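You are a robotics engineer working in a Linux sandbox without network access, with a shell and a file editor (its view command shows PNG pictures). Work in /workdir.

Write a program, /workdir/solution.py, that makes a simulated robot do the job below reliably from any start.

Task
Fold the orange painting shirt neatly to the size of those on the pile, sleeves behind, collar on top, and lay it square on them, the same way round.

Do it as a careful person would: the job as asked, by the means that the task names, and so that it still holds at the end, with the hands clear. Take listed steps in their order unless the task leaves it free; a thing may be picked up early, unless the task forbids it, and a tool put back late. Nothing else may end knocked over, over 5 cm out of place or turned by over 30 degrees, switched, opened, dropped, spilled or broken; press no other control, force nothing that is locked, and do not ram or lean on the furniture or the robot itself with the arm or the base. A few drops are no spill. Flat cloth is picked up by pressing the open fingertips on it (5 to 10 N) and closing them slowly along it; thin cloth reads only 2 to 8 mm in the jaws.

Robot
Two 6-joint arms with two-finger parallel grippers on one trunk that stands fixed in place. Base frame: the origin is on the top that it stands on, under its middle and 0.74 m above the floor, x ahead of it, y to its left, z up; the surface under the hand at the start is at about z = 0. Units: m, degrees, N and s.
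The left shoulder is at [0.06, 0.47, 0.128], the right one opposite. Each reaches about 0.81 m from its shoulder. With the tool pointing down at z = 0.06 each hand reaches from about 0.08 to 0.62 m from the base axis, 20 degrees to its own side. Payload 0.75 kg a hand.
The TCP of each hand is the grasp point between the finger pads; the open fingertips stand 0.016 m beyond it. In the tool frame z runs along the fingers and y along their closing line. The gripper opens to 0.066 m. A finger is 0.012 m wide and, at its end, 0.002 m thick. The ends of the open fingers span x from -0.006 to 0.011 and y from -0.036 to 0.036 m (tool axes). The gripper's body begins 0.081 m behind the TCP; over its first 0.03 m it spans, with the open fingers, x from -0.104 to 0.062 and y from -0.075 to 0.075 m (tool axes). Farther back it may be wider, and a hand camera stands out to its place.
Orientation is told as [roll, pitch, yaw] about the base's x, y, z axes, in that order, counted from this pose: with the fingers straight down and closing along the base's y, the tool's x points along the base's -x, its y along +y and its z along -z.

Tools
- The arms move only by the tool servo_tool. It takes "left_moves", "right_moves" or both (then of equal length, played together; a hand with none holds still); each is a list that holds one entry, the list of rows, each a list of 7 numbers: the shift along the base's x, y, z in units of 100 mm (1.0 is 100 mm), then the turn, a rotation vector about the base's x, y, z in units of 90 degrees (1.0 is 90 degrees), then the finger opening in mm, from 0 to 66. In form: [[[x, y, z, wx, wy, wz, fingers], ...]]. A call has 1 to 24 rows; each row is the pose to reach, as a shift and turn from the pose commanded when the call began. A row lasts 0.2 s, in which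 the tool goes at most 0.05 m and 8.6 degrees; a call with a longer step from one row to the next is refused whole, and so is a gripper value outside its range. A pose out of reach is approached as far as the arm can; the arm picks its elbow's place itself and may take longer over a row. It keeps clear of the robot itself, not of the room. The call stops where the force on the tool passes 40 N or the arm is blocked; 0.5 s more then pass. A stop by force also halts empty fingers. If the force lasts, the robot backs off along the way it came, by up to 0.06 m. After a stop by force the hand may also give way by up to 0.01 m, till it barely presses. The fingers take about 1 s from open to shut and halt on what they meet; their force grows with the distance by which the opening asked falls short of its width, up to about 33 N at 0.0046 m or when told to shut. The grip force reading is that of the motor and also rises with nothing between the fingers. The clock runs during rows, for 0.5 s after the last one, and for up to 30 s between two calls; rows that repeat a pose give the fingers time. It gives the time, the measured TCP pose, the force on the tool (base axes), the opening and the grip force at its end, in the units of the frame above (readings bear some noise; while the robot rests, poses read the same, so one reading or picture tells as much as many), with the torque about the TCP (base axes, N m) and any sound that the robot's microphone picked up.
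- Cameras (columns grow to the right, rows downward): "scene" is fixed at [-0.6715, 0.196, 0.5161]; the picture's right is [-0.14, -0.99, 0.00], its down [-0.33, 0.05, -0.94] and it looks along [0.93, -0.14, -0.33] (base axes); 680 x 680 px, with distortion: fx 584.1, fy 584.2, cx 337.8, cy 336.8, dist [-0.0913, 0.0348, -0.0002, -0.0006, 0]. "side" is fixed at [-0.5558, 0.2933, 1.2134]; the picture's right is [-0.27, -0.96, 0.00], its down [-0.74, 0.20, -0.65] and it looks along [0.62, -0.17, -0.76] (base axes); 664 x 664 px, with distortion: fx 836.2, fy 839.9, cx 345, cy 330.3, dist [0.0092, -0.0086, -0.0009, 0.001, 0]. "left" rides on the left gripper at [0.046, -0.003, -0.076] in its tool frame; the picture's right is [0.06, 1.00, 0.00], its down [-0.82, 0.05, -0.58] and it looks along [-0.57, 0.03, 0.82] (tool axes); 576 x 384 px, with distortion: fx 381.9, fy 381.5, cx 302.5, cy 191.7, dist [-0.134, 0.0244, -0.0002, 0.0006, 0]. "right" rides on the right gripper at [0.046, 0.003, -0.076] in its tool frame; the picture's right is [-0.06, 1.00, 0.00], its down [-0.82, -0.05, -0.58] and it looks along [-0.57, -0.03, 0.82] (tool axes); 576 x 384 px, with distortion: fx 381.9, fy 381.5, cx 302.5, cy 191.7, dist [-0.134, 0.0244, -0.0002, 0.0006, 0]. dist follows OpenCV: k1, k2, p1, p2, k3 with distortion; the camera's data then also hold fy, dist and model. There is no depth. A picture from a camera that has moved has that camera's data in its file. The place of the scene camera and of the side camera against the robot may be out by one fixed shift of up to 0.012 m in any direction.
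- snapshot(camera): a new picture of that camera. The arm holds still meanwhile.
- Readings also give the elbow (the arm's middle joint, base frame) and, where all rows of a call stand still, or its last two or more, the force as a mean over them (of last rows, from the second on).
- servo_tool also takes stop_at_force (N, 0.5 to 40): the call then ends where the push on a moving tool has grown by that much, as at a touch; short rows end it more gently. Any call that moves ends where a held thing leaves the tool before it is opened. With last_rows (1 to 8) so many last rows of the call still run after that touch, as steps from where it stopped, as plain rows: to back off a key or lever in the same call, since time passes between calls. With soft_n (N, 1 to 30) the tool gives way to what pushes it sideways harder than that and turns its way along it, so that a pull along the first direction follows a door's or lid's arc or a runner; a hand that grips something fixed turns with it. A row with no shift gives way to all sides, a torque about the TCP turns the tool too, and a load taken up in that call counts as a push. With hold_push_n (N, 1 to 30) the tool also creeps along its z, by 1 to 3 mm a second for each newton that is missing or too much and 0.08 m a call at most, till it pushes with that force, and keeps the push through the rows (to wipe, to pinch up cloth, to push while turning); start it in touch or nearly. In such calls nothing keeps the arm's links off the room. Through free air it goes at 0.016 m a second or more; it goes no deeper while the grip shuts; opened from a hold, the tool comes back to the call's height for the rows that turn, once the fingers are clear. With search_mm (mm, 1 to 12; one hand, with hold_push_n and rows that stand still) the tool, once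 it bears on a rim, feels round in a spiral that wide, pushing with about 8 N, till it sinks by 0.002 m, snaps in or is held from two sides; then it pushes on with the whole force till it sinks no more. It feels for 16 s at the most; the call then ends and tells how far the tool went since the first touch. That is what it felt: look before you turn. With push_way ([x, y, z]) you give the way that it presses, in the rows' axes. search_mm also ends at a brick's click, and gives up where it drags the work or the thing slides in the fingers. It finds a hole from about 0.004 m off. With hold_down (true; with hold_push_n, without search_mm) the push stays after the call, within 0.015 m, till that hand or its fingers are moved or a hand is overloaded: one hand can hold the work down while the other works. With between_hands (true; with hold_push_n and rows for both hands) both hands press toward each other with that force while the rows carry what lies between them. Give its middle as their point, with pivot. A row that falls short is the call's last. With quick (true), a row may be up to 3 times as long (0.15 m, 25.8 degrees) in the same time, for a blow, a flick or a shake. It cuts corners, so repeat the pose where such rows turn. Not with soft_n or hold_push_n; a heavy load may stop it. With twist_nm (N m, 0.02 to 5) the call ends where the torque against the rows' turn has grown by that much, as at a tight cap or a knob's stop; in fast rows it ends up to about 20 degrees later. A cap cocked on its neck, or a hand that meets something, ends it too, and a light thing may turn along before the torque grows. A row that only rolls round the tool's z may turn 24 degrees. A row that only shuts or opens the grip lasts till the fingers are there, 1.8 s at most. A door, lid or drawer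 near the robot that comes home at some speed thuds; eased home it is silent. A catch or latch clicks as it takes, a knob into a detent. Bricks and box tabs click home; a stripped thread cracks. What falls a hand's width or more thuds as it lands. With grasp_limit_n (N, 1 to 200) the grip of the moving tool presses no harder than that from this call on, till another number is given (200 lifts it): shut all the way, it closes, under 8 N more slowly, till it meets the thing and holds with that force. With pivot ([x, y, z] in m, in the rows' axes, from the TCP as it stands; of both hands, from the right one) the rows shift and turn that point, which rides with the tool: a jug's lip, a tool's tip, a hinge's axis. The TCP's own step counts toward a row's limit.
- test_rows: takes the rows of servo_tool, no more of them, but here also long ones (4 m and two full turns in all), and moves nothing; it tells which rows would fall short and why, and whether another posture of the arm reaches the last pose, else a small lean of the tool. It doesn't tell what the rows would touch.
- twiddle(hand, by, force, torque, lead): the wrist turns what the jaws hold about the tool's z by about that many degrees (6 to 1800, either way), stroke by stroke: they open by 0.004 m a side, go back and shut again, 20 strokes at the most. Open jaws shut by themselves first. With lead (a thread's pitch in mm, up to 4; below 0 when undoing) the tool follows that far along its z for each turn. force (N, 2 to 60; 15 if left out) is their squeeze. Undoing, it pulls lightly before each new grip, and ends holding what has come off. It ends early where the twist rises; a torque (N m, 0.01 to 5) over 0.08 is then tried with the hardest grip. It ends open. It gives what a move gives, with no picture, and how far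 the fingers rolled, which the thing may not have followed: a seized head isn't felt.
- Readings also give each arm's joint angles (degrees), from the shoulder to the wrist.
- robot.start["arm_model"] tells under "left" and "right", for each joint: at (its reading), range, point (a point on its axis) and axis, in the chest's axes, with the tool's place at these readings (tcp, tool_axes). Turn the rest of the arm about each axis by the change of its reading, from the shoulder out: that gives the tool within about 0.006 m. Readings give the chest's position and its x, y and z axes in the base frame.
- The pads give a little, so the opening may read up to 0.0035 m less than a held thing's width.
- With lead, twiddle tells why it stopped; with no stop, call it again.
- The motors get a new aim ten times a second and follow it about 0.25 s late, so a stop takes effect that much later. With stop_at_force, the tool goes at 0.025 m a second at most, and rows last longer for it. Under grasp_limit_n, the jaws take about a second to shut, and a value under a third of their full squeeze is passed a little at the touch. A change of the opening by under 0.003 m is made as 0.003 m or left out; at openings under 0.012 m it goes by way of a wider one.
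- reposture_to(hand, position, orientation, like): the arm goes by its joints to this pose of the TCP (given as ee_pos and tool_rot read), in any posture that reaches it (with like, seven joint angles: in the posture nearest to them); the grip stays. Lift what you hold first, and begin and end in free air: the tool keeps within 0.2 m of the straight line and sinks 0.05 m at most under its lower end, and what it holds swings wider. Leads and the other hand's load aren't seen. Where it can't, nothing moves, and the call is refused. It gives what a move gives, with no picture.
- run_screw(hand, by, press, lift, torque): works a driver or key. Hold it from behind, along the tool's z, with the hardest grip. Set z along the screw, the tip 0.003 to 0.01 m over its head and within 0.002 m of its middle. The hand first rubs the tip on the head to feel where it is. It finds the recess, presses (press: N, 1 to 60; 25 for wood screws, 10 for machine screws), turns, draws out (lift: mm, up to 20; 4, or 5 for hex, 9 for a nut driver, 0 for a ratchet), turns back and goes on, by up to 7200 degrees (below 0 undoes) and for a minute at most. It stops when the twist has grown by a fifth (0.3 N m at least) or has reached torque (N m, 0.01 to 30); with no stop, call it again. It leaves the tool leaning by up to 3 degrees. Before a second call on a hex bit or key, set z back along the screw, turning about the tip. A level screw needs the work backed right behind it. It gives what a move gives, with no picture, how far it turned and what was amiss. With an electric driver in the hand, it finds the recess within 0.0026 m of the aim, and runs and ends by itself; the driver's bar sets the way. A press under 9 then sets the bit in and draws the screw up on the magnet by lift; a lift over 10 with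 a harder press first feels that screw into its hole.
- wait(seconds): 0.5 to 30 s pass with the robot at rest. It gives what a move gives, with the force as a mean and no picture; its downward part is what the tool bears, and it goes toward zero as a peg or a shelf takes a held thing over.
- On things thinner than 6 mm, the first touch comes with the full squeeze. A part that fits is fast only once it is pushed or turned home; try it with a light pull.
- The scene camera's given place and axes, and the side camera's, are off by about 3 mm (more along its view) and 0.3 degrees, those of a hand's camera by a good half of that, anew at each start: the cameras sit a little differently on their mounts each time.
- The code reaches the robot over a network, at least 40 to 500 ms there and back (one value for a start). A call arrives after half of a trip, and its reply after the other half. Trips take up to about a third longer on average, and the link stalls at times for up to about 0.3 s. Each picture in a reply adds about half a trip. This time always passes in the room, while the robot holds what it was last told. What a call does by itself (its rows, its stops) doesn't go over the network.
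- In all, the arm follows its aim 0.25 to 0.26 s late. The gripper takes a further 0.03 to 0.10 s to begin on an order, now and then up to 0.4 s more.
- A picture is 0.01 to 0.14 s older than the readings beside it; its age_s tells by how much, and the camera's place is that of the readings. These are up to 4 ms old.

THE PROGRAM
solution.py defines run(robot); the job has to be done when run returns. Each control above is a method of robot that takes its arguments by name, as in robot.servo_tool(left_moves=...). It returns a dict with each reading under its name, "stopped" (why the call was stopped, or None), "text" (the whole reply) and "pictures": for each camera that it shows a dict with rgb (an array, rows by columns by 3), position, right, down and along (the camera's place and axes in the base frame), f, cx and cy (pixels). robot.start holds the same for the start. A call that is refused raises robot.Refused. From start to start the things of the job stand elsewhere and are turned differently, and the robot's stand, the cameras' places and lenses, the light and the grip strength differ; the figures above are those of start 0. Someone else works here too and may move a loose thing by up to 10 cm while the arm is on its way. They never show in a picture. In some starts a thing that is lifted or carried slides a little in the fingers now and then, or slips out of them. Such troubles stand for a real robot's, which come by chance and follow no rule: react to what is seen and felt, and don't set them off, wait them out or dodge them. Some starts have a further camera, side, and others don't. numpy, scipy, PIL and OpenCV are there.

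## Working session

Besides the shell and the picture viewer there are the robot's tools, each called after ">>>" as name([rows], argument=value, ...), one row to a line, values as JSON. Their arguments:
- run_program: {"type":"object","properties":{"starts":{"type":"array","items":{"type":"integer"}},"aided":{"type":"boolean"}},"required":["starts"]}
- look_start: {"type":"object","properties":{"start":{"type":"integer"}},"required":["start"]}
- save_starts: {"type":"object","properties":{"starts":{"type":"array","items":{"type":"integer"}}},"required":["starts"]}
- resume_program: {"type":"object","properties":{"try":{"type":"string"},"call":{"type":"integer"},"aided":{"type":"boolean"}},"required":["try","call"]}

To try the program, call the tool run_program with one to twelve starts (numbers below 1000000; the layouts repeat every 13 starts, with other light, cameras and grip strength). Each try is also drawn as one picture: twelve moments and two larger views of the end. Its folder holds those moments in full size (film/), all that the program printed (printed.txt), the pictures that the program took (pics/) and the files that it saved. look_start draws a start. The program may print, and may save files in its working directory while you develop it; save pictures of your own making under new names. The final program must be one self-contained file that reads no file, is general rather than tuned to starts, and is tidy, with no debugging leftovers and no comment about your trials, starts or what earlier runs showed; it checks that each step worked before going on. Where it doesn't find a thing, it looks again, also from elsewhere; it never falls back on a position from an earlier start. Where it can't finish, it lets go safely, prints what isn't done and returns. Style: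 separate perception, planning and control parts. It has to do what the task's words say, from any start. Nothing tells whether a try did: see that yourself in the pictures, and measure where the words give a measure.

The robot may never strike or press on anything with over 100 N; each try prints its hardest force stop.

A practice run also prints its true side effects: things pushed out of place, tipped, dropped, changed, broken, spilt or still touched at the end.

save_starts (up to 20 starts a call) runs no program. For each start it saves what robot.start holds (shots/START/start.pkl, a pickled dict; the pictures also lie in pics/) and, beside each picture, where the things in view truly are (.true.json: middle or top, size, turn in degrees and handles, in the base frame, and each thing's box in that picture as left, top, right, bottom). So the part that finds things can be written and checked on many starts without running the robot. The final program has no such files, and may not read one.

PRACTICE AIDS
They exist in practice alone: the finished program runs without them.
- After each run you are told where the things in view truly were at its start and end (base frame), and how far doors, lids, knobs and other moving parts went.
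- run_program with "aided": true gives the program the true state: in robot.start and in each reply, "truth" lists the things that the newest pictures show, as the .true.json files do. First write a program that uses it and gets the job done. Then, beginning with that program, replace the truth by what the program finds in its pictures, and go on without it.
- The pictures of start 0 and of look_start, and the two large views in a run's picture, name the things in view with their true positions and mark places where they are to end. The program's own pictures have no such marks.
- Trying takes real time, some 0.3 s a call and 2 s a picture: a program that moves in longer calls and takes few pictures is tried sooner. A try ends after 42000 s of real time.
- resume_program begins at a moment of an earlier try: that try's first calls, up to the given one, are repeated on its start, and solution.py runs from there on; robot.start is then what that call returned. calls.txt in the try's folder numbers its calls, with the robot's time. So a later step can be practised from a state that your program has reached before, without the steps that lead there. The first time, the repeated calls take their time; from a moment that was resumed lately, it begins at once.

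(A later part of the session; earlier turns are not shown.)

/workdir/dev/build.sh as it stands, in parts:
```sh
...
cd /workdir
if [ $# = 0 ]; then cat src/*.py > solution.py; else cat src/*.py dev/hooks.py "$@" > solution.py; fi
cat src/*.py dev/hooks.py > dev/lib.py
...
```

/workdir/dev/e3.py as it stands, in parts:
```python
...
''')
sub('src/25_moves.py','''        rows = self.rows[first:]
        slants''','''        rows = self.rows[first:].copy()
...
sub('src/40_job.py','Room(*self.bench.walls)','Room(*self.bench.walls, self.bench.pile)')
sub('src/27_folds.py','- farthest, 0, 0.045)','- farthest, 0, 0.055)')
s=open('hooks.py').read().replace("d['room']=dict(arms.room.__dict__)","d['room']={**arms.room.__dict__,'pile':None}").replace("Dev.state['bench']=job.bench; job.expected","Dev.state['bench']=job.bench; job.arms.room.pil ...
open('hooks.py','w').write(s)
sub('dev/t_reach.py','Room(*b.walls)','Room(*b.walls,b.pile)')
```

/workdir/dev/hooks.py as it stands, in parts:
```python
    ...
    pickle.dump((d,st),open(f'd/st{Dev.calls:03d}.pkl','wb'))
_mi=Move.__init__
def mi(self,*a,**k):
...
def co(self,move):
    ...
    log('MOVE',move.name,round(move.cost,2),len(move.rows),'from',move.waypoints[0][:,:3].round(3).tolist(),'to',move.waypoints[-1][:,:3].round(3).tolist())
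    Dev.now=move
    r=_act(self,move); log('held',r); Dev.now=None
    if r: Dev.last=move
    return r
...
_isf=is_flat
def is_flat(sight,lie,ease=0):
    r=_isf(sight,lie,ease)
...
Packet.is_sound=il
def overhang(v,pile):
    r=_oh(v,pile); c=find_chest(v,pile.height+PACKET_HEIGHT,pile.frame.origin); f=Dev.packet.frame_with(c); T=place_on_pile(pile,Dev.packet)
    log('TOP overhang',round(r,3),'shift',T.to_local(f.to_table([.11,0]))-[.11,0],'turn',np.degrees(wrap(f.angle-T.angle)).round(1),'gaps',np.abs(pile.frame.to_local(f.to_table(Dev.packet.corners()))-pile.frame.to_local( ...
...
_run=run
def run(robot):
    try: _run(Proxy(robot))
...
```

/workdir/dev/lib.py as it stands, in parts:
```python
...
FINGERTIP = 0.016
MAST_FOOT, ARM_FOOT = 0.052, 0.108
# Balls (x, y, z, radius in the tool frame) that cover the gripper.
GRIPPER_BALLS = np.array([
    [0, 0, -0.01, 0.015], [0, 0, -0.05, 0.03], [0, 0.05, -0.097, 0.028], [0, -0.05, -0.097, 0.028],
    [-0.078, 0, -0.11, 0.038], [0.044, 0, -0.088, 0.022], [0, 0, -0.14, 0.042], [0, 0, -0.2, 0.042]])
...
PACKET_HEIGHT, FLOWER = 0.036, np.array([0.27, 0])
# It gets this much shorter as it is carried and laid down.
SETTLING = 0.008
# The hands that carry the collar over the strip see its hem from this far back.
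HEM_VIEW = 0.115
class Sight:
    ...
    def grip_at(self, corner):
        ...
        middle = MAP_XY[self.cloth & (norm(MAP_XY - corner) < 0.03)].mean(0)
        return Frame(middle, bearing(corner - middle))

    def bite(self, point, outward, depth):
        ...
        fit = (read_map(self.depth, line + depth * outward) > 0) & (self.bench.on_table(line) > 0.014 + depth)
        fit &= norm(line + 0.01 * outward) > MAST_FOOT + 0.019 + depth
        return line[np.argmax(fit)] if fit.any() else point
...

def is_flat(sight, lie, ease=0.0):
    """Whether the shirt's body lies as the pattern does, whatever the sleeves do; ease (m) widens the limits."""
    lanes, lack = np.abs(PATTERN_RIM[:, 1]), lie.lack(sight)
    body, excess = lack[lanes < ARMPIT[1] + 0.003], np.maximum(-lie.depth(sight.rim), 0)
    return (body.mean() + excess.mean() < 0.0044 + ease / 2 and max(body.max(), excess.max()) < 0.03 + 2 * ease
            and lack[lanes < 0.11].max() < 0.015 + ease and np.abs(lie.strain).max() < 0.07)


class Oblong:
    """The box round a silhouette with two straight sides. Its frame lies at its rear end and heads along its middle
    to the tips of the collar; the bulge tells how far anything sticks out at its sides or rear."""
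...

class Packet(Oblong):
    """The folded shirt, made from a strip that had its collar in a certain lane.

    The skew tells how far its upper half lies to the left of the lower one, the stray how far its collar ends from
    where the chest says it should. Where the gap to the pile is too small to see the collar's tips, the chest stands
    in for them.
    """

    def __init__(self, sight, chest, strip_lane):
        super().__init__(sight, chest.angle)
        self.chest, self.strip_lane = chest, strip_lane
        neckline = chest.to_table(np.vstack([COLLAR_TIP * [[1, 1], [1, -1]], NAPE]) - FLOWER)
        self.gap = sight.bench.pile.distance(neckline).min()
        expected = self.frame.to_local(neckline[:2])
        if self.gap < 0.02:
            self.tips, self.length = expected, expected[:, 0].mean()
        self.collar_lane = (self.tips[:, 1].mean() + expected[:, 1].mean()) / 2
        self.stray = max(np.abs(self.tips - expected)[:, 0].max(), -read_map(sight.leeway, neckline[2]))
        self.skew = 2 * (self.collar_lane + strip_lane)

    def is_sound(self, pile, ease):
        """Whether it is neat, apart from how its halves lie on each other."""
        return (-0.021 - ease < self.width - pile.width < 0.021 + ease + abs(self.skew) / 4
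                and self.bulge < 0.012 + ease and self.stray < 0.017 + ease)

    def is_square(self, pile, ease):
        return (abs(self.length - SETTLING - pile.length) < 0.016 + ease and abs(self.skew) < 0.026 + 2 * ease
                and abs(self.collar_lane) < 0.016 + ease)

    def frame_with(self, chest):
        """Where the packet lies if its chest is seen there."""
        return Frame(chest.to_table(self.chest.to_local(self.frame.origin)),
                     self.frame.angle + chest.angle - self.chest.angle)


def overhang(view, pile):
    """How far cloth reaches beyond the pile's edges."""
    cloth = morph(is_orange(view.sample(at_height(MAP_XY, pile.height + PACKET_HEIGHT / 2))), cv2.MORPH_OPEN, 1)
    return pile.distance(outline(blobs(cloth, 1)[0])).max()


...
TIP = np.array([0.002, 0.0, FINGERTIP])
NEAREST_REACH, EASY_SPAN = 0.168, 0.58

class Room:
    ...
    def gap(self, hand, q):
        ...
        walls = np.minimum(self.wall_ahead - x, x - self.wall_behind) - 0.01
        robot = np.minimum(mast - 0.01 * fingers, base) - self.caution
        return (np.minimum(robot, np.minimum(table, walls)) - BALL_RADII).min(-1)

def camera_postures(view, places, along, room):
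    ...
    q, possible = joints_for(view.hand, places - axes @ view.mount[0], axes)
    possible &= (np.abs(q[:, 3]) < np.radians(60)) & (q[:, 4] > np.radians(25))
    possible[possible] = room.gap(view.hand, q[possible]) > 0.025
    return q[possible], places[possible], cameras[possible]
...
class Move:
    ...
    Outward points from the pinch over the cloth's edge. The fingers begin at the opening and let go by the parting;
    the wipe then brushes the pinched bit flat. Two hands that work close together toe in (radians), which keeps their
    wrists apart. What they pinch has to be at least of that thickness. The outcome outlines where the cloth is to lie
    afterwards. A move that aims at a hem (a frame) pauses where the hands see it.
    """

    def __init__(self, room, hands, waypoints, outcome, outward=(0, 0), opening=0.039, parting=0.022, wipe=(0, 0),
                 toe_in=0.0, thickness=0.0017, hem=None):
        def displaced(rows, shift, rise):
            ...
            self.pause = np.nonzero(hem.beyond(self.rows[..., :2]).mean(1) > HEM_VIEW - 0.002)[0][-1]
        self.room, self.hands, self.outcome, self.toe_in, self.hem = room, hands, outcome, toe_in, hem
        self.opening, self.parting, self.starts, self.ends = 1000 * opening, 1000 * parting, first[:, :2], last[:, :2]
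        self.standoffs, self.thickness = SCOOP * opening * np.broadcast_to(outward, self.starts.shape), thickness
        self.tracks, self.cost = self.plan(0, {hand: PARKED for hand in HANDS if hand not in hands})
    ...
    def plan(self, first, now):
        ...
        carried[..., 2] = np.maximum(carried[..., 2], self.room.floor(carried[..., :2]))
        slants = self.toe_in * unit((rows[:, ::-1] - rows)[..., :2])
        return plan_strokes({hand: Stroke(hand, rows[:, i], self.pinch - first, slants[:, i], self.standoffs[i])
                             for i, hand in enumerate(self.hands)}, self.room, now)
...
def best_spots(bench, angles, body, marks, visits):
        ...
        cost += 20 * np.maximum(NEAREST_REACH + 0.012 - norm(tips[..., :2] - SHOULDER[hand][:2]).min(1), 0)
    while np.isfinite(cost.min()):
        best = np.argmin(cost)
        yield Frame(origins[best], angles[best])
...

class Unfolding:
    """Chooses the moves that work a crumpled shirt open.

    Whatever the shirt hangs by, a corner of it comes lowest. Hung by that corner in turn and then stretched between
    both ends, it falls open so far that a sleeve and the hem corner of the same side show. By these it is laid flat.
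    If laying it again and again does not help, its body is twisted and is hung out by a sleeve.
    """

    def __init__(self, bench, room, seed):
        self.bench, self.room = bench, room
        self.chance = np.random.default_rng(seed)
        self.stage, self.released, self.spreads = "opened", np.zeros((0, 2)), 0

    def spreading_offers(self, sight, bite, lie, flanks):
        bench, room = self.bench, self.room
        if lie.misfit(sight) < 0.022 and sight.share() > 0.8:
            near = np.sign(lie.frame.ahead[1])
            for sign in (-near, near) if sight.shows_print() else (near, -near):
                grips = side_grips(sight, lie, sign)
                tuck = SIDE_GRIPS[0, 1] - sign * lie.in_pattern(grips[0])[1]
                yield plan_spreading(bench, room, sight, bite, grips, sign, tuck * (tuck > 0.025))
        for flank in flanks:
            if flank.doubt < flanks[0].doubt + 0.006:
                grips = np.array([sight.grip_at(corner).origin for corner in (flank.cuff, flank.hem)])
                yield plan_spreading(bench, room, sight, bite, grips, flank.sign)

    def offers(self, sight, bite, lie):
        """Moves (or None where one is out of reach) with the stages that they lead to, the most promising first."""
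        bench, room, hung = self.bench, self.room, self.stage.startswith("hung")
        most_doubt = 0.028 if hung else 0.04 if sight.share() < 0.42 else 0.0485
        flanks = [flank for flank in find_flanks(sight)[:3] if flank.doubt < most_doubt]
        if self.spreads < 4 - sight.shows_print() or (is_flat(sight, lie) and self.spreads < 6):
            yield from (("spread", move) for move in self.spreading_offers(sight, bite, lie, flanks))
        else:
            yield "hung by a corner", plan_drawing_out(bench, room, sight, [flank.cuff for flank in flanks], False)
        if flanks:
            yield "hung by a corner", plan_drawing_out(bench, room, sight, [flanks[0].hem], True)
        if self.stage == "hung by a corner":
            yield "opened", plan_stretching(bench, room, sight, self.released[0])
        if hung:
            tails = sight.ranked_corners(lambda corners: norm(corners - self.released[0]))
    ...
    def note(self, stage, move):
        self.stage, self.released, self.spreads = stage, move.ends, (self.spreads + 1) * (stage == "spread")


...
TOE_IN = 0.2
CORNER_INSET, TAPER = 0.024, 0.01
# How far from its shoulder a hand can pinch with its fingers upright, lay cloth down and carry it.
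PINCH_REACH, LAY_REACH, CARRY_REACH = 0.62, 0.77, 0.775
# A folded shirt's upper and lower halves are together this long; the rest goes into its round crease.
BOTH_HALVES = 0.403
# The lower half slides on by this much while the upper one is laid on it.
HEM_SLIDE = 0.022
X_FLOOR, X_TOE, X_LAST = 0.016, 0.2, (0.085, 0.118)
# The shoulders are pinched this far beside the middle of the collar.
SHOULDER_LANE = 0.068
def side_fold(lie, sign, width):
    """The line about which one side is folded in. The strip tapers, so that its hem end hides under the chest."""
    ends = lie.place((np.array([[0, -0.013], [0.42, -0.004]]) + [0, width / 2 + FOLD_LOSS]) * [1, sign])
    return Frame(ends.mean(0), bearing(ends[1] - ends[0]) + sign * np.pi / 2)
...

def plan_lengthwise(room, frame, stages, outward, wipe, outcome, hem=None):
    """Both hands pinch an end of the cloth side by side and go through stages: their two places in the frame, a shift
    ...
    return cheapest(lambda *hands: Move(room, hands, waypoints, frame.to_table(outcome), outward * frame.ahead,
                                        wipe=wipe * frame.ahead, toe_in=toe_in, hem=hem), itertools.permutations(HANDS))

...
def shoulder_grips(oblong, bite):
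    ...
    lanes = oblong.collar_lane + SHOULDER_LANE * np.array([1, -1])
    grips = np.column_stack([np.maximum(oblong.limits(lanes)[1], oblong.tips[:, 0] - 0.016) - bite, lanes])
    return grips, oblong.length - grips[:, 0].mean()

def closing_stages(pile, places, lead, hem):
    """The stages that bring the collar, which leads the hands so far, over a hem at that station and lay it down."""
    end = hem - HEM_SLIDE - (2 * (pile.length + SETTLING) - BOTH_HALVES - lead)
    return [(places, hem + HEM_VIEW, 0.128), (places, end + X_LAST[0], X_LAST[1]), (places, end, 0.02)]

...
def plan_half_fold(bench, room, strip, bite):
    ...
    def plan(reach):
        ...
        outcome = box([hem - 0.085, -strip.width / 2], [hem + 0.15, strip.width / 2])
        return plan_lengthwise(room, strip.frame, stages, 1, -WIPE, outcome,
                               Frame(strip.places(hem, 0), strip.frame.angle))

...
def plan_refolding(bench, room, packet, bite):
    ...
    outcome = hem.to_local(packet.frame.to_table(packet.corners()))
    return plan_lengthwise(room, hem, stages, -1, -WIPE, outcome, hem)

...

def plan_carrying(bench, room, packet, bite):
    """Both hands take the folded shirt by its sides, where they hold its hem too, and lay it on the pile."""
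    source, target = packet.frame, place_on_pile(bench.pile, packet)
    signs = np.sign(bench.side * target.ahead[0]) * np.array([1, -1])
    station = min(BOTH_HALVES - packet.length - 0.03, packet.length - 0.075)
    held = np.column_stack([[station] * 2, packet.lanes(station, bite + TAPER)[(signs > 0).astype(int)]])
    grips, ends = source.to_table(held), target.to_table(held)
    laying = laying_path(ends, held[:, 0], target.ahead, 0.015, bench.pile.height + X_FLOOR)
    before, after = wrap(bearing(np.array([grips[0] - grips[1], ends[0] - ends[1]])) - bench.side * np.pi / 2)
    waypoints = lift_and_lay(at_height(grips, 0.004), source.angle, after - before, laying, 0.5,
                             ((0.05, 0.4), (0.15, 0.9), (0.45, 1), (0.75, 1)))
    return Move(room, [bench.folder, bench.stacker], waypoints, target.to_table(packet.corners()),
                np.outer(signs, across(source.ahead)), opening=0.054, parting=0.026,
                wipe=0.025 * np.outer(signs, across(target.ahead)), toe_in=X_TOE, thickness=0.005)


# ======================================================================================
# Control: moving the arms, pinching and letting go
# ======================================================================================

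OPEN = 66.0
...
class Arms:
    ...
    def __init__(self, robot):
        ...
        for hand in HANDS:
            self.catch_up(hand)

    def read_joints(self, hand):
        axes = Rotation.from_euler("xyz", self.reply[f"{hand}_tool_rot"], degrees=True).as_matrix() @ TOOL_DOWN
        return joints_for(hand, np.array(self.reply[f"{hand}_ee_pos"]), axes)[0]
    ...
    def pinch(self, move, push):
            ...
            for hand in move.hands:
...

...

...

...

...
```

```bash
cd /workdir; cp -r src /tmp/src22; cd dev; cat > /tmp/e.py <<'EOF'
import sys; sys.path.insert(0,'/workdir/dev')
from ed import *
G,S,B,SH,R,M,F,C,J=['src/'+x+'.py' for x in '00_geometry 10_seeing 12_bench 14_shirt 20_reach 25_moves 27_folds 30_control 40_job'.split()]
# A
sub(G,'MAST_FOOT, ARM_FOOT = 0.052, 0.108\n','MAST_FOOT, ARM_FOOT = 0.052, 0.108\n# Fingertips on the table keep this far from the axes of the mast and of their own arm\'s foot.\nMAST_BERTH, NEAREST_REACH = 0.095, 0.168\n')
sub(R,'NEAREST_REACH, EASY_SPAN = 0.168, 0.58','EASY_SPAN = 0.58')
sub(R,'''        robot = np.minimum(mast - 0.01 * fingers, base) - self.caution
''','''        mast[..., :2] -= [MAST_BERTH - MAST_FOOT - BALL_RADII[0], 0.012]
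        robot = np.minimum(mast, base) - self.caution
''')
sub(R,'''(q[:, 4] > np.radians(25))
''','''(q[:, 4] > np.radians(25)) & (q[:, 2] > np.radians(33))
''')
sub(M,'''    while np.isfinite(cost.min()):
        best''','''        cost += 20 * np.maximum(MAST_BERTH + 0.02 - norm(tips[..., :2]).min(1), 0)
    while np.isfinite(cost.min()):
        best''')
sub(SH,'''        return Frame(middle, bearing(corner - middle))
''','''        free = MAP_XY[(self.depth > 0.004) & (self.bench.on_table(MAP_XY) > 0.026) & (norm(MAP_XY) > MAST_BERTH + 0.005)]
        return Frame(free[np.argmin(norm(free - middle))], bearing(corner - middle))
''')
sub(SH,'''> MAST_FOOT + 0.019 + depth''','''> MAST_BERTH - 0.017 + depth''')
sub(C,'''                self.catch_up(hand)
            raise Trouble(f"a move''','''                self.catch_up(hand)
                width = min(1000 * self.reply[f"{hand}_grip_width"], OPEN)
                self.opening[hand] = width if width > 15 else 0.0
            raise Trouble(f"a move''')
between(J,'    def let_go(self):','    def spread(self):','''    def set_down(self, hand):
        """Lift what one hand holds high, lest it slide off the table, and lower it on the table's free half."""
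        arms, side = self.arms, self.bench.side
        with contextlib.suppress(Trouble):
            arms.go({OTHER[hand]: PARKED})
        spot = np.array([0.22, side * (0.26 if hand == self.bench.folder else 0.14)])
        first_possible(lambda height, share: arms.lead(hand, [at_height(spot * [1, share], height), at_height(spot, 0.05)]),
                       itertools.product((0.52, 0.42, 0.3), (0.3, 0.7)), 6)

    def let_go(self):
        """Put down what the hands still hold, and lift them clear."""
        arms, bench = self.arms, self.bench
        holding = [hand for hand in HANDS if arms.holds(hand)]
        for hand in sorted(HANDS, key=lambda hand: (hand in holding, bool(bench) and hand == bench.folder)):
            if hand in holding and arms.opening[OTHER[hand]] > 0 and arms.tip(hand)[2] > 0.05:
                self.set_down(hand)
            try:
                arms.open([hand], max(arms.opening[hand], 30))
                if arms.tip(hand)[2] < 0.12:
                    arms.lead(hand, [at_height(arms.tip(hand), 0.13)])
            except Trouble:
                arms.drop(hand)

''')
# B
sub(J,'''        self.arms.take_up({hand: offers[hand][1]})
''','''        with contextlib.suppress(Trouble):
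            self.arms.take_up({hand: offers[hand][1]})
''')
sub(J,'''        self.arms.finish(move)
''','''        try:
            self.arms.finish(move)
        except Trouble:
            if any(self.arms.opening[hand] == 0 for hand in move.hands):
                raise
            self.let_go()
''')
sub(J,'.share() < 0.15:','.share() < 0.1:')
EOF
python3 /tmp/e.py; grep -n "blocked\|bloc" ../runs/022_start70/log.txt | cut -c1-420 | head; grep -n -B3 "arm was bloc" ../runs/022_start70/log.txt | grep MOVE; grep "MOVE stre" ../runs/022_start70/log.txt
```

```text
100:#69 t=161.7 r=2130 r n=20 tip [ 0.106 -0.295  0.014] err [0. 0. 0.] q [ 81  -5 139  -6  63 -13] F [0.3, 0.5, 0.3] w 26.2 0.1 stopped in row 19 (left hand): the arm was blocked (arm near the robot's body); the commanded pose is now the measured one ['stops so far: 1', "stopped in row 19 (left hand): the arm was blocked (arm near the robot's body); the commanded pose is now the measured one"]
101:#69 t=161.7 r=2130 l n=20 tip [0.061 0.061 0.009] err [0. 0. 0.] q [ 93   9 125 -14  23  25] F [0.0, 3.8, 0.2] w 25.6 0.0 stopped in row 19 (left hand): the arm was blocked (arm near the robot's body); the commanded pose is now the measured one ['stops so far: 1', "stopped in row 19 (left hand): the arm was blocked (arm near the robot's body); the commanded pose is now the measured one"]
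102:LETGO <run_path>.Trouble: a move was cut short (stopped in row 19 (left hand): the arm was blocked (arm near the robot's body); the commanded pose is now the measured one)
250:#165 t=419.2 r=6359 r n=19 tip [ 0.105 -0.296  0.016] err [0. 0. 0.] q [ 82  -5 140  -6  64 -12] F [-0.2, 0.6, -0.1] w 26.2 0.0 stopped in row 18 (left hand): the arm was blocked (arm near the robot's body); the commanded pose is now the measured one ['stops so far: 2', "stopped in row 18 (left hand): the arm was blocked (arm near the robot's body); the commanded pose is now the measured one"]
251:#165 t=419.2 r=6359 l n=19 tip [0.061 0.063 0.008] err [0. 0. 0.] q [ 93   9 125 -15  23  26] F [0.5, 3.2, 0.6] w 26.3 0.0 stopped in row 18 (left hand): the arm was blocked (arm near the robot's body); the commanded pose is now the measured one ['stops so far: 2', "stopped in row 18 (left hand): the arm was blocked (arm near the robot's body); the commanded pose is now the measured one"]
252:LETGO <run_path>.Trouble: a move was cut short (stopped in row 18 (left hand): the arm was blocked (arm near the robot's body); the commanded pose is now the measured one)
MOVE stretching 0.19 37 from [[0.381, -0.398, 0.0], [0.178, -0.012, 0.0]] to [[0.107, -0.296, 0.012], [0.06, 0.06, 0.012]]
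MOVE stretching 0.21 36 from [[0.321, -0.505, 0.0], [0.214, -0.057, 0.0]] to [[0.107, -0.296, 0.012], [0.06, 0.06, 0.012]]
MOVE stretching 0.2 37 from [[0.309, -0.395, 0.0], [0.18, -0.017, 0.0]] to [[0.107, -0.296, 0.012], [0.06, 0.06, 0.012]]
```

```bash
cd /workdir/dev; cat > /tmp/e.py <<'EOF'
import sys; sys.path.insert(0,'/workdir/dev')
from ed import *
G,S,B,SH,R,M,F,C,J=['src/'+x+'.py' for x in '00_geometry 10_seeing 12_bench 14_shirt 20_reach 25_moves 27_folds 30_control 40_job'.split()]
between(J,'    def set_down(self, hand):','    def let_go(self):','''    def set_down(self, hand):
        """Lift what one hand holds high, lest it slide off the table, and lower it on the table's free half."""
        def by_way_of(height, share):
            if self.arms.holds(hand):
                self.arms.lead(hand, [at_height(spot * [1, share], height), at_height(spot, 0.05)])

        spot = np.array([0.22, self.bench.side * (0.26 if hand == self.bench.folder else 0.14)])
        with contextlib.suppress(Trouble):
            self.arms.go({OTHER[hand]: PARKED})
        first_possible(by_way_of, itertools.product((0.52, 0.42, 0.3), (0.3, 0.7)), 6)

''')
# C
sub(F,'[[0, -0.013], [0.42, -0.004]]','[[0, -0.007], [0.42, -0.003]]')
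sub(SH,'''# It gets this much shorter as it is carried and laid down.
SETTLING = 0.008
''','''# Its upper and lower halves are together this long; the rest goes into its round crease.
BOTH_HALVES = 0.403
''')
sub(F,'''# A folded shirt's upper and lower halves are together this long; the rest goes into its round crease.
BOTH_HALVES = 0.403
''','')
sub(F,'2 * (pile.length + SETTLING) - BOTH_HALVES','2 * (pile.length - 0.003) - BOTH_HALVES')
sub(F,'(places, end + X_LAST[0], X_LAST[1])','(places, end + 0.07, 0.118)')
sub(F,'X_FLOOR, X_TOE, X_LAST = 0.016, 0.2, (0.085, 0.118)\n','NOSE_UP = 0.5\n')
sub(F,'CORNER_INSET, TAPER = 0.024, 0.01\n','CORNER_INSET = 0.024\n# Several layers are pinched this much farther in than one: at the shoulders, and at the sides of the folded shirt.\nSHOULDER_BITE, PACKET_BITE = 0.01, 0.016\n')
sub(F,'def plan_lengthwise(room, frame, stages, outward, wipe, outcome, hem=None):','def plan_lengthwise(room, frame, stages, outward, wipe, outcome, **manner):')
sub(F,'toe_in=toe_in, hem=hem), itertools','toe_in=toe_in, **manner), itertools')
sub(F,'''    grips = np.column_stack([np.maximum(oblong.limits(lanes)[1], oblong.tips[:, 0] - 0.016) - bite, lanes])
''','''    edges = np.maximum(oblong.limits(lanes)[1], oblong.tips[:, 0] - 0.016)
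    grips = np.column_stack([edges - bite - SHOULDER_BITE, lanes])
''')
sub(F,'''1, -WIPE, outcome,
                               Frame(strip.places(hem, 0), strip.frame.angle))''','''1, -WIPE, outcome, opening=bite + 0.024,
                               hem=Frame(strip.places(hem, 0), strip.frame.angle))''')
sub(F,'-1, -WIPE, outcome, hem)','-1, -WIPE, outcome, opening=bite + 0.024, hem=hem)')
between(F,'def plan_carrying(',None,'''def plan_carrying(bench, room, packet, bite):
    """Both hands take the folded shirt by its sides and lay it on the pile, rear end first and collar held up."""
    source, target = packet.frame, place_on_pile(bench.pile, packet)
    signs = np.sign(bench.side * target.ahead[0]) * np.array([1, -1])
    held = packet.handles[(signs > 0).astype(int)] - np.outer(signs, [0, bite + PACKET_BITE])
    grips, ends = source.to_table(held), target.to_table(held)
    laying = laying_path(ends, held[:, 0], target.ahead, 0.015, bench.pile.height + 0.01)
    before, after = wrap(bearing(np.array([grips[0] - grips[1], ends[0] - ends[1]])) - bench.side * np.pi / 2)
    waypoints = lift_and_lay(at_height(grips, 0.004), source.angle, after - before, laying, 0.5,
                             ((0.05, 0.4), (0.15, 0.9), (0.45, 1), (0.75, 1)))

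    def plan(wipe):
        return Move(room, [bench.folder, bench.stacker], waypoints, target.to_table(packet.corners()),
                    np.outer(signs, across(source.ahead)), opening=0.06, parting=0.026, toe_in=TOE_IN, nose_up=NOSE_UP,
                    wipe=wipe * np.outer(signs, across(target.ahead)), thickness=0.0055)

    return first_possible(plan, zip((0.025, 0.012, 0)), 3)


''')
sub(M,'''    the wipe then brushes the pinched bit flat. Two hands that work close together toe in (radians), which keeps their
    wrists apart. What they pinch has to be at least of that thickness. The outcome outlines where the cloth is to lie
    afterwards. A move that aims at a hem (a frame) pauses where the hands see it.
''','''    the wipe then brushes the pinched bit flat. Two hands that work close together toe in (radians), which keeps their
    wrists apart, and may tip their load nose up. What they pinch has to be at least of that thickness. The outcome
    outlines where the cloth is to lie afterwards. A move that aims at a hem (a frame) pauses where the hands see it.
''')
sub(M,'toe_in=0.0, thickness','toe_in=0.0, nose_up=0.0, thickness')
sub(M,'''        self.room, self.hands, self.outcome, self.toe_in, self.hem = room, hands, outcome, toe_in, hem
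''','''        self.room, self.hands, self.outcome, self.toe_in, self.hem = room, hands, outcome, toe_in, hem
        self.pitches = nose_up * np.clip((np.arange(len(self.rows)) - self.pinch - 1) / 6, 0, 1)[:, None, None]
''')
sub(M,'''unit((rows[:, ::-1] - rows)[..., :2])
''','''unit((rows[:, ::-1] - rows)[..., :2]) + self.pitches[first:] * heading(rows[..., 3])
''')
between(SH,'def is_flat(','class Oblong','''def is_flat(sight, lie, ease=0.0):
    """Whether the shirt's body lies as the pattern does, whatever the sleeves do; ease (m) widens the limits."""
    lanes, lack = np.abs(PATTERN_RIM[:, 1]), lie.lack(sight)
    body, excess = lack[lanes < ARMPIT[1] + 0.003], np.maximum(-lie.depth(sight.rim), 0)
    return (body.mean() + excess.mean() < 0.004 + ease / 2 and max(body.max(), excess.max()) < 0.03 + 2 * ease
            and lack[lanes < (0.075 if lie.folds else 0.11)].max() < 0.015 + ease
            and np.abs(lie.strain).max() < 0.07 and lie.strain[:2].sum() > -0.065 - 5 * ease)


''')
between(SH,'class Packet(','def overhang','''class Packet(Oblong):
    """The folded shirt, made from a strip that had its collar in a certain lane.

    The skew tells how far its upper half lies to the left of the lower one, the stray how far its collar ends from
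    where the chest says it should. Where the gap to the pile is too small to see the collar's tips, the chest stands
    in for them. Its handles are the places of its sides, right and left, at which a pinch takes the hem along.
    """

    def __init__(self, sight, chest, strip_lane):
        super().__init__(sight, chest.angle)
        self.chest, self.strip_lane = chest, strip_lane
        neckline = chest.to_table(np.vstack([COLLAR_TIP * [[1, 1], [1, -1]], NAPE]) - FLOWER)
        self.gap = sight.bench.pile.distance(neckline).min()
        expected = self.frame.to_local(neckline[:2])
        if self.gap < 0.02:
            self.tips, self.length = expected, expected[:, 0].mean()
        self.collar_lane = (self.tips[:, 1].mean() + expected[:, 1].mean()) / 2
        strays = np.abs(self.tips - expected)[:, 0]
        self.stray = max(strays.mean(), strays.max() - 0.008, -read_map(sight.leeway, neckline[2]))
        self.skew = 2 * (self.collar_lane + strip_lane)
        station = min(BOTH_HALVES - self.length - 0.018, self.length - 0.075)
        self.handles = np.array([[station, lane] for lane in self.limits(station, 1)])

    def is_sound(self, pile, ease):
        """Whether it is neat, apart from how its halves lie on each other."""
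        return (-0.021 - ease < self.width - pile.width < 0.021 + ease + abs(self.skew) / 4
                and self.bulge < 0.012 + ease and self.stray < 0.018 + ease
                and abs(self.frame.to_local(self.chest.origin)[1]) < 0.014 + 2 * ease)

    def is_square(self, pile, ease):
        return (-0.015 - ease < self.length - pile.length < 0.016 + ease and abs(self.skew) < 0.026 + 2 * ease
                and abs(self.collar_lane) < 0.016 + ease)

    def follow(self, chest):
        """Take the packet to lie where its chest is seen now."""
        self.frame = Frame(chest.to_table(self.chest.to_local(self.frame.origin)),
                           self.frame.angle + chest.angle - self.chest.angle)
        self.chest = chest


''')
between(J,'    def stack(self, strip_lane):','def run(robot):','''    def carry(self, packet):
        """Lay the folded shirt on the pile, looking for it again after a missed pinch."""
        for _ in range(3):
            move = plan_carrying(self.bench, self.arms.room, packet, self.bite())
            self.stacked = move is not None
            if self.act(move):
                return
            self.stacked = False
            chest, _ = self.chest_on(packet.frame.to_table(packet.corners()), PACKET_HEIGHT, packet.chest.origin)
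            if chest is None:
                break
            packet.follow(chest)
        raise Trouble("the fingers got no hold on the folded shirt")

    def stack(self, strip_lane):
        """Lay the folded shirt on the pile and see that it lies neat and square on it."""
        pile, packet = self.bench.pile, self.square_up(strip_lane)
        self.carry(packet)
        chest, view = self.chest_on(pile.corners(), pile.height + PACKET_HEIGHT, pile.frame.origin)
        if chest is None:
            raise Trouble("the shirt came open on the pile")
        packet.follow(chest)
        target, middle = place_on_pile(pile, packet), [packet.length / 2, 0]
        shift = np.abs(target.to_local(packet.frame.to_table(middle)) - middle).max()
        if max(overhang(view, pile), shift, 0.11 * abs(wrap(packet.frame.angle - target.angle))) > 0.016 + self.ease():
            raise Trouble("the shirt does not lie square on the pile")


''')
sub('dev/hooks.py','f=Dev.packet.frame_with(c);','f=Dev.packet.frame;')
# D
between(M,'class Unfolding:','        if flanks:\n            yield "hung by a corner", plan_drawing_out(bench, room, sight, [flanks[0].hem]','''class Unfolding:
    """Chooses the moves that work a crumpled shirt open.

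    Whatever the shirt hangs by, a corner of it comes lowest. Hung by that corner in turn and then stretched between
    both ends, it falls open so far that a sleeve and the hem corner of the same side show. By these it is laid flat.
    Taken by its near side it is laid again as it was; taken by its far side it is turned over, which also undoes a
    pleat at the shoulders. If none of this helps, its body is twisted and is hung out by a sleeve.
    """

    def __init__(self, bench, room, seed):
        self.bench, self.room = bench, room
        self.chance = np.random.default_rng(seed)
        self.stage, self.released, self.lays = "opened", np.zeros((0, 2)), []

    def needs_turning(self, sight, lie):
        lack, (stations, lanes) = lie.lack(sight), np.abs(PATTERN_RIM.T)
        at_collar, at_hem = lack[(stations > 0.3) & (lanes < 0.11)].max(), lack[stations < 0.1].max()
        return sight.shows_print() or (at_hem < 0.02 and (0.015 < at_collar < 0.028 or self.stage == "laid again"))

    def spreading_offers(self, sight, bite, lie, flanks):
        bench, room = self.bench, self.room
        if lie.misfit(sight) < 0.022 and sight.share() > 0.8:
            near = np.sign(lie.frame.ahead[1])
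            for sign in (-near, near) if self.needs_turning(sight, lie) else (near, -near):
                grips = side_grips(sight, lie, sign)
                tuck = SIDE_GRIPS[0, 1] - sign * lie.in_pattern(grips[0])[1]
                yield ("laid again" if sign == near else "laid",
                       plan_spreading(bench, room, sight, bite, grips, sign, tuck * (tuck > 0.025)))
        for flank in flanks:
            if flank.doubt < flanks[0].doubt + 0.006:
                grips = np.array([sight.grip_at(corner).origin for corner in (flank.cuff, flank.hem)])
                yield "laid", plan_spreading(bench, room, sight, bite, grips, flank.sign)

    def offers(self, sight, bite, lie):
        """Moves (or None where one is out of reach) with the stages that they lead to, the most promising first."""
        bench, room, hung = self.bench, self.room, self.stage.startswith("hung")
        most_doubt = 0.028 if hung else 0.04 if sight.share() < 0.42 else 0.0485
        flanks = [flank for flank in find_flanks(sight)[:3] if flank.doubt < most_doubt]
        if len(self.lays) < 5 + 3 * is_flat(sight, lie, 0.007) and self.lays[-2:] != ["laid again"] * 2:
            yield from self.spreading_offers(sight, bite, lie, flanks)
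        else:
            yield "hung by a corner", plan_drawing_out(bench, room, sight, [flank.cuff for flank in flanks], False)
''')
sub(M,'''        self.stage, self.released, self.spreads = stage, move.ends, (self.spreads + 1) * (stage == "spread")
''','''        self.stage, self.released = stage, move.ends
        self.lays = self.lays + [stage] if stage.startswith("laid") else []
''')
sub('dev/t_reach.py',"p.strip_lane=0; p.width=.188","p.strip_lane=0; p.width=.188; p.handles=np.array([[.151,-.094],[.151,.094]])")
sub('dev/t_reach.py',"print('  carry',desc(m))","print('  carry',m and desc(m))")
EOF
python3 /tmp/e.py; ./build.sh; time ./tr.sh
```

```text
built
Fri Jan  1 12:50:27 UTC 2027
  
0 lay [ .28 -0.02] 100.0  tow .24 .78 | r .55 t12 .41 t12 | l .52 t12 .74 t54 tw-11  fold h .20 gap .011 1.55 | r .61 t22 .49 t16 | l .41 t11 .53 t11  refold 1.06 | l .57 t11 .55 t11 | r .45 t16 .46 t16  carry 2.72 | l .51 t20 .60 t19 | r .52 t19 .33 t45  clear .03  
1 lay [ .22 -0.1 ] 95.0  tow .18 .77 | r .45 t12 .32 t12 | l .58 t12 .73 t52 tw-10  fold h .12 gap .044 1.25 | r .59 t13 .41 t3 | l .40 t16 .57 t16  refold 2.17 | r .44 t11 .45 t11 | l .58 t26 .57 t26  carry 3.36 | l .55 t13 .69 t34 tw-8 | r .43 t25 .18 t29 tw22  clear .04  
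2 lay [0.24 .08] -100.0  tow .19 1.12 | r .57 t17 .73 t53 tw8 | l .48 t12 .36 t12  fold h .12 gap .049 1.11 | r .38 t11 .55 t11 | l .60 t17 .43 t6  refold 3.54 | l .39 t30 .41 t16 | r .59 t1 .58 t26  carry 4.17 | r .51 t15 .67 t38 tw-8 | l .53 t37 .21 t26  clear .02  
3 lay [ .22 -0.12] 90.0  tow .17 1.32 | r .42 t12 .30 t12 | l .59 t19 .73 t55 tw-11  fold h .12 gap .039 1.57 | r .60 t21 .40 t6 | l .42 t11 .60 t13  refold 2.02 | r .42 t16 .42 t16 | l .60 t21 .59 t8  carry 3.38 | l .58 t12 .73 t55 tw-16 | r .41 t27 tw10 .31 t26  clear .01  
4 lay [ .26 -0.06] 95.0  tow .22 .77 | r .50 t12 .36 t12 | l .54 t12 .74 t54 tw-12  fold h .20 gap .049 2.09 | r .60 t26 .48 t8 | l .42 t11 .53 t11  refold .49 | l .57 t10 .55 t11 | r .44 t6 .45 t6  carry 3.15 | l .52 t20 .72 t43 tw-8 | r .51 t19 .27 t44 tw9  clear .04  
5 lay [0.24 .06] -100.0  tow .21 .76 | r .55 t12 .73 t53 tw9 | l .49 t12 .37 t12  fold h .12 gap .030 .84 | r .39 t11 .55 t11 | l .60 t13 .44 t6  refold 3.74 | l .40 t30 .42 t16 | r .59 t1 .58 t26  carry 4.53 | r .50 t15 .65 t39 | l .53 t37 .19 t20 tw12  clear .03  
6 lay [0.22 .1 ] -95.0  tow .18 .79 | r .58 t12 .73 t52 tw10 | l .44 t12 .32 t12  fold h .12 gap .045 1.26 | r .40 t16 .57 t16 | l .59 t13 .42 t3  refold .86 | r .58 t6 .57 t6 | l .45 t16 .46 t16  carry 4.18 | r .51 t15 .68 t43 tw-9 | l .50 t37 .20 t31  clear .02  
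7 lay [ .24 -0.08] 95.0  tow .20 .77 | r .47 t12 .34 t12 | l .56 t12 .74 t54 tw-11  fold h .16 gap .048 1.58 | r .60 t22 .45 t3 | l .41 t11 .55 t11  refold 3.96 | l .59 t6 .57 t31 tw7 | r .41 t26 .42 t16  carry 2.96 | l .53 t16 .65 t31 tw-7 | r .48 t23 .25 t15 tw-6  clear .02  
8 lay [ .22 -0.12] 90.0  tow .17 1.32 | r .42 t12 .30 t12 | l .59 t19 .73 t55 tw-11  fold h .12 gap .046 1.92 | r .60 t21 .41 t5 | l .42 t16 .59 t16  refold 1.49 | r .42 t16 .43 t16 | l .59 t16 .58 t7  carry 3.21 | l .57 t12 .72 t50 tw-14 | r .43 t25 .29 t30 tw-16  clear .02  
9 lay [ .22 -0.12] 90.0  tow .17 1.32 | r .42 t12 .30 t12 | l .59 t19 .73 t55 tw-11  fold h .12 gap .046 1.93 | r .60 t21 .41 t3 | l .42 t16 .58 t15  refold 2.12 | r .43 t11 .44 t11 | l .59 t26 .57 t26  carry 3.81 | l .57 t12 .76 t61 tw-17 | r .43 t30 .25 t11  clear .03  
10 lay [ .26 -0.06] 95.0  tow .22 .77 | r .50 t12 .36 t12 | l .54 t12 .74 t54 tw-12  fold h .18 gap .050 2.09 | r .61 t26 .47 t8 | l .42 t11 .55 t11  refold 3.39 | l .58 t9 .57 t26 | r .43 t15 .44 t11  carry 2.20 | l .53 t16 .67 t38 tw-8 | r .49 t13 tw10 .27 t22  clear .01  
11 lay [0.26 .04] -100.0  tow .23 .77 | r .53 t12 .74 t54 tw10 | l .52 t12 .38 t12  fold h .20 gap .048 1.22 | r .40 t11 .51 t11 | l .60 t18 .49 t7  refold .73 | l .45 t11 .47 t11 | r .55 t11 .54 t11  carry 4.98 | r .46 t15 .63 t24 tw-4 | l .58 t41 .22 t53  clear .02  
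12 lay [0.26 .02] -110.0  tow .23 1.08 | r .52 t12 .73 t49 tw9 | l .55 t12 .43 t12  fold h .12 gap .028 .62 | r .36 t11 .58 t11 | l .60 t9 .41 t11  refold 3.13 | r .61 t14 tw-10 .59 t13 | l .50 t28 .51 t16  carry 4.98 | r .55 t13 .62 t35 tw-5 | l .54 t42 .21 t19  clear .03
real	1m1.742s
user	1m38.695s
sys	0m11.358s
```

```bash
cd /workdir/dev; X='NOSE_UP=0' ./tr.sh | grep -o "^[0-9]* lay\|carry.*clear" | paste - -
```

```text
0 lay	carry 2.85 | l .51 t19 .60 t11 | r .52 t20 .33 t35  clear
1 lay	carry 3.61 | l .55 t12 .68 t35 | r .43 t29 tw7 .18 t43 tw13  clear
2 lay	carry 3.69 | r .50 t11 .67 t31 | l .53 t37 .21 t12  clear
3 lay	carry 3.25 | l .58 t12 .73 t50 | r .41 t27 tw10 .32 t12  clear
4 lay	carry 3.08 | l .52 t19 .72 t47 tw-11 | r .51 t20 .27 t15  clear
5 lay	carry 3.91 | r .50 t11 .65 t27 | l .53 t37 .19 t33  clear
6 lay	carry 4.76 | r .51 t14 .68 t34 | l .50 t41 .20 t19  clear
7 lay	carry 3.25 | l .53 t15 .65 t26 | r .48 t27 .25 t13 tw-10  clear
8 lay	carry 2.95 | l .57 t12 .72 t46 | r .43 t24 .29 t21 tw-10  clear
9 lay	carry 3.04 | l .57 t11 .76 t59 tw-19 | r .43 t25 .25 t13  clear
10 lay	carry 3.65 | l .53 t15 .67 t31 | r .49 t29 tw10 .28 t12  clear
11 lay	carry 3.06 | r .46 t11 .63 t19 | l .58 t32 .21 t26  clear
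12 lay	carry 3.78 | r .55 t11 .62 t18 | l .54 t37 .21 t24 tw-7  clear
```

```bash
cd /workdir/dev; cat > /tmp/e.py <<'EOF'
import sys; sys.path.insert(0,'/workdir/dev')
from ed import *
sub('src/27_folds.py','parting=0.026, toe_in=TOE_IN, nose_up','parting=0.026, toe_in=X_TOE, nose_up')
sub('src/27_folds.py','NOSE_UP = 0.5\n','NOSE_UP, X_TOE = 0.5, 0.2\n')
sub('dev/t_reach.py',"print('  carry',m and desc(m))","print('  carry',m and pitches(m))")
sub('dev/hooks.py',"_mi=Move.__init__",'''def pitches(m):
    out=f'cost {m.cost:.2f}'
    for i,(h,t) in enumerate(m.tracks.items()):
        A=tool_pose(h,t)[1]; out+=f' | {h[0]}'
        for r in (m.pinch,m.release-3,m.release):
            f=Frame([0,0],m.rows[r,i,3]); z=A[r,:,2]; l=f.to_local(z[:2]); s=np.sign(f.to_local(m.rows[r,1-i,:2]-m.rows[r,i,:2])[1])
            out+=f' (p{np.degrees(np.arcsin(l[0])):.0f} t{s*np.degrees(np.arctan2(l[1],-z[2])):.0f} w{np.degrees(wrap(bearing(A[r,:2,1])-np.pi/2-f.angle,np.pi)):.0f})'
    return out
_mi=Move.__init__''')
sub('dev/hooks.py',"    Dev.now=move\n","    Dev.now=move\n    if move.name=='carrying': log('PITCH',pitches(move))\n")
sub('src/25_moves.py','''        if len(self.lays) < 5 + 3 * is_flat(sight, lie, 0.007) and self.lays[-2:] != ["laid again"] * 2:
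''','''        twisted = self.lays[-2:] == ["laid again"] * 2 and not self.needs_turning(sight, lie)
        if len(self.lays) < 5 + 3 * is_flat(sight, lie, 0.007) and not twisted:
''')
EOF
python3 /tmp/e.py; ./build.sh; for x in 'NOSE_UP=0' 'NOSE_UP=.5' 'NOSE_UP=.5;X_TOE=.4'; do echo $x; X=$x ./tr.sh | grep -o "^[0-9]* lay\|carry.*clear" | paste - -; done
```

```text
built
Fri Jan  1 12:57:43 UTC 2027
NOSE_UP=0
0 lay	carry 2.85 | l (p-15 t11 w-0) (p0 t12 w-0) (p-0 t11 w-0) | r (p17 t11 w0) (p35 t11 w0) (p33 t11 w0)  clear
1 lay	carry 3.61 | l (p-5 t11 w-0) (p5 t32 w-2) (p8 t34 w-3) | r (p-28 t8 w7) (p-31 t7 w7) (p-43 t-0 w13)  clear
2 lay	carry 3.69 | r (p-0 t11 w-0) (p-1 t34 w0) (p1 t31 w-0) | l (p-35 t11 w0) (p0 t11 w0) (p5 t11 w0)  clear
3 lay	carry 3.25 | l (p4 t11 w-0) (p-14 t58 w9) (p-9 t50 w3) | r (p-26 t7 w10) (p-5 t11 w-0) (p-5 t11 w-0)  clear
4 lay	carry 3.08 | l (p-15 t11 w-0) (p18 t30 w-5) (p28 t40 w-11) | r (p17 t11 w0) (p10 t11 w0) (p10 t11 w0)  clear
5 lay	carry 3.91 | r (p-0 t11 w-0) (p-24 t39 w10) (p-12 t25 w3) | l (p-35 t11 w0) (p-30 t10 w2) (p-32 t11 w1)  clear
6 lay	carry 4.76 | r (p-8 t11 w-0) (p-15 t42 w5) (p-10 t33 w2) | l (p-40 t11 w0) (p2 t11 w0) (p15 t11 w0)  clear
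7 lay	carry 3.25 | l (p-10 t11 w-0) (p-6 t30 w0) (p-4 t26 w-0) | r (p25 t11 w0) (p3 t11 w-1) (p-5 t12 w-10)  clear
8 lay	carry 2.95 | l (p2 t11 w-0) (p2 t46 w-1) (p5 t45 w-3) | r (p-22 t12 w-1) (p6 t10 w-10) (p19 t8 w-10)  clear
9 lay	carry 3.04 | l (p0 t11 w-0) (p19 t46 w-10) (p27 t55 w-19) | r (p-22 t12 w-1) (p-5 t11 w-0) (p-5 t12 w-2)  clear
10 lay	carry 3.65 | l (p-10 t11 w-0) (p-14 t39 w4) (p-10 t30 w1) | r (p25 t16 w10) (p5 t11 w-0) (p5 t11 w-0)  clear
11 lay	carry 3.06 | r (p-0 t11 w-0) (p0 t21 w-0) (p1 t19 w-0) | l (p-30 t11 w-0) (p20 t11 w0) (p23 t11 w0)  clear
12 lay	carry 3.78 | r (p-0 t11 w-0) (p-13 t30 w4) (p-4 t18 w1) | l (p-35 t11 w0) (p-20 t12 w-1) (p-20 t14 w-7)  clear
NOSE_UP=.5
0 lay	carry 2.72 | l (p-17 t11 w0) (p14 t14 w6) (p13 t14 w3) | r (p15 t11 w0) (p43 t14 w3) (p43 t14 w3)  clear
1 lay	carry 3.36 | l (p-6 t11 w0) (p21 t27 w-8) (p22 t27 w-8) | r (p-22 t13 w-3) (p-17 t3 w12) (p-26 t-12 w22)  clear
2 lay	carry 4.17 | r (p-10 t11 w0) (p21 t37 w-10) (p24 t31 w-8) | l (p-35 t14 w-3) (p23 t12 w3) (p23 t12 w3)  clear
3 lay	carry 3.38 | l (p4 t11 w-0) (p4 t63 w-17) (p10 t54 w-16) | r (p-26 t7 w10) (p23 t12 w3) (p23 t12 w3)  clear
4 lay	carry 3.15 | l (p-16 t11 w0) (p27 t16 w-4) (p35 t26 w-8) | r (p15 t11 w0) (p52 t21 w12) (p42 t16 w9)  clear
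5 lay	carry 4.53 | r (p-10 t11 w0) (p-16 t51 w-3) (p-2 t39 w-2) | l (p-35 t14 w-3) (p-12 t4 w11) (p-20 t1 w12)  clear
6 lay	carry 4.18 | r (p-10 t11 w0) (p8 t50 w-9) (p15 t40 w-9) | l (p-35 t14 w-3) (p28 t13 w3) (p28 t13 w3)  clear
7 lay	carry 2.96 | l (p-12 t11 w0) (p16 t32 w-8) (p19 t25 w-7) | r (p20 t11 w-0) (p8 t11 w3) (p1 t15 w-6)  clear
8 lay	carry 3.21 | l (p1 t11 w-0) (p23 t47 w-15) (p26 t44 w-14) | r (p-22 t12 w-1) (p18 t14 w-6) (p28 t13 w-16)  clear
9 lay	carry 3.81 | l (p-1 t11 w-0) (p39 t36 w-12) (p44 t47 w-17) | r (p-27 t13 w-3) (p8 t11 w3) (p-1 t11 w3)  clear
10 lay	carry 2.20 | l (p-12 t11 w0) (p3 t47 w-9) (p11 t37 w-8) | r (p5 t12 w10) (p16 t12 w3) (p18 t12 w3)  clear
11 lay	carry 4.98 | r (p-10 t11 w0) (p18 t21 w-5) (p19 t15 w-4) | l (p-40 t11 w-0) (p43 t14 w3) (p52 t15 w3)  clear
12 lay	carry 4.98 | r (p-5 t11 w0) (p4 t43 w-2) (p16 t31 w-5) | l (p-40 t11 w-0) (p-8 t9 w5) (p-16 t10 w3)  clear
NOSE_UP=.5;X_TOE=.4
0 lay	carry 3.41 | l (p-12 t23 w0) (p23 t24 w-6) (p23 t24 w-6) | r (p0 t23 w0) (p36 t26 w6) (p41 t27 w6)  clear
1 lay	carry 4.68 | l (p-1 t23 w-0) (p18 t27 w-7) (p19 t28 w-7) | r (p-26 t13 w20) (p-21 t12 w14) (p-39 t1 w18)  clear
2 lay	carry 3.04 | r (p-13 t23 w-0) (p21 t37 w-10) (p23 t31 w-8) | l (p-5 t23 w0) (p23 t24 w6) (p23 t24 w6)  clear
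3 lay	carry 4.84 | l (p8 t23 w-0) (p6 t64 w-20) (p11 t54 w-17) | r (p-28 t10 w25) (p23 t24 w6) (p23 t24 w6)  clear
4 lay	carry 4.06 | l (p-11 t23 w-0) (p23 t24 w-6) (p29 t32 w-10) | r (p13 t23 w0) (p15 t23 w10) (p13 t23 w6)  clear
5 lay	carry 3.87 | r (p-13 t23 w-0) (p-6 t57 w-12) (p8 t44 w-6) | l (p-10 t23 w0) (p-15 t13 w15) (p-16 t-1 w29)  clear
6 lay	carry 3.32 | r (p-17 t23 w-0) (p11 t52 w-12) (p17 t41 w-10) | l (p-5 t23 w0) (p28 t25 w6) (p29 t25 w6)  clear
7 lay	carry 4.90 | l (p-7 t23 w-0) (p17 t32 w-8) (p18 t25 w-6) | r (p-30 t13 w18) (p4 t21 w10) (p8 t23 w6)  clear
8 lay	carry 4.93 | l (p8 t23 w-0) (p22 t47 w-15) (p24 t44 w-14) | r (p-28 t10 w25) (p16 t24 w6) (p18 t24 w6)  clear
9 lay	carry 4.84 | l (p4 t23 w-0) (p29 t38 w-12) (p37 t49 w-18) | r (p-18 t23 w-0) (p65 t-17 w-25) (p63 t-17 w-28)  clear
10 lay	carry 4.79 | l (p-7 t23 w-0) (p5 t49 w-11) (p13 t38 w-10) | r (p-29 t15 w15) (p6 t23 w6) (p13 t23 w6)  clear
11 lay	carry 4.12 | r (p-18 t23 w-0) (p23 t24 w-6) (p23 t24 w-6) | l (p-18 t23 w0) (p23 t24 w6) (p23 t24 w6)  clear
12 lay	carry 3.59 | r (p-0 t23 w-0) (p9 t48 w-6) (p20 t35 w-7) | l (p-12 t23 w-0) (p71 t-13 w-17) (p64 t-24 w-29)  clear
```

```bash
cd /workdir/dev; cat > t16.py <<'EOF'
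from ld import *
import lib
lib.log=lambda *a:None
cases=pickle.load(open('/tmp/piled.pkl','rb')); ims=[];names=[]; data=[]
for run,k,n,m,n0 in cases:
    b=unpack_bench(pickle.load(open(f'/workdir/runs/{run:03d}_start{k}/d/look{m:03d}.pkl','rb'))[2]); p=b.pile
    v=vw(run,k,n); v0=vw(run,k,n0)
    c=find_chest(v,p.height+PACKET_HEIGHT,p.frame.origin)
    s=sight_of(run,k,m); rim=hull(s.outline); c0=find_chest(v0,PACKET_HEIGHT,rim[np.argmax(p.distance(rim))])
    data.append((run,k,v,c,v0,c0,p))
    for vv,cc,h in ((v0,c0,0),(v,c,p.height)):
        if cc is None: ims.append(np.zeros((10,10,3),np.uint8)); names.append('none'); continue
        a=patch(vv,cc.to_table([.115,0]),cc.angle,.2,.2,h+.02,.001)
        g=np.log(a[...,2].astype(np.float32)+5); g=cv2.GaussianBlur(g,(0,0),1.)-cv2.GaussianBlur(g,(0,0),6)
        a=np.clip(a*(1+3*g[...,None]),0,255).astype(np.uint8)
        a[15::20,:6]=(0,255,255)
        ims.append(a); names.append(f'{run}:{k}')
pickle.dump(data,open('/tmp/piled2.pkl','wb'))
cv2.imwrite('/workdir/v/a.png',mont(ims,8,240,names))
EOF
./py t16.py
```

```text
(no output)
```

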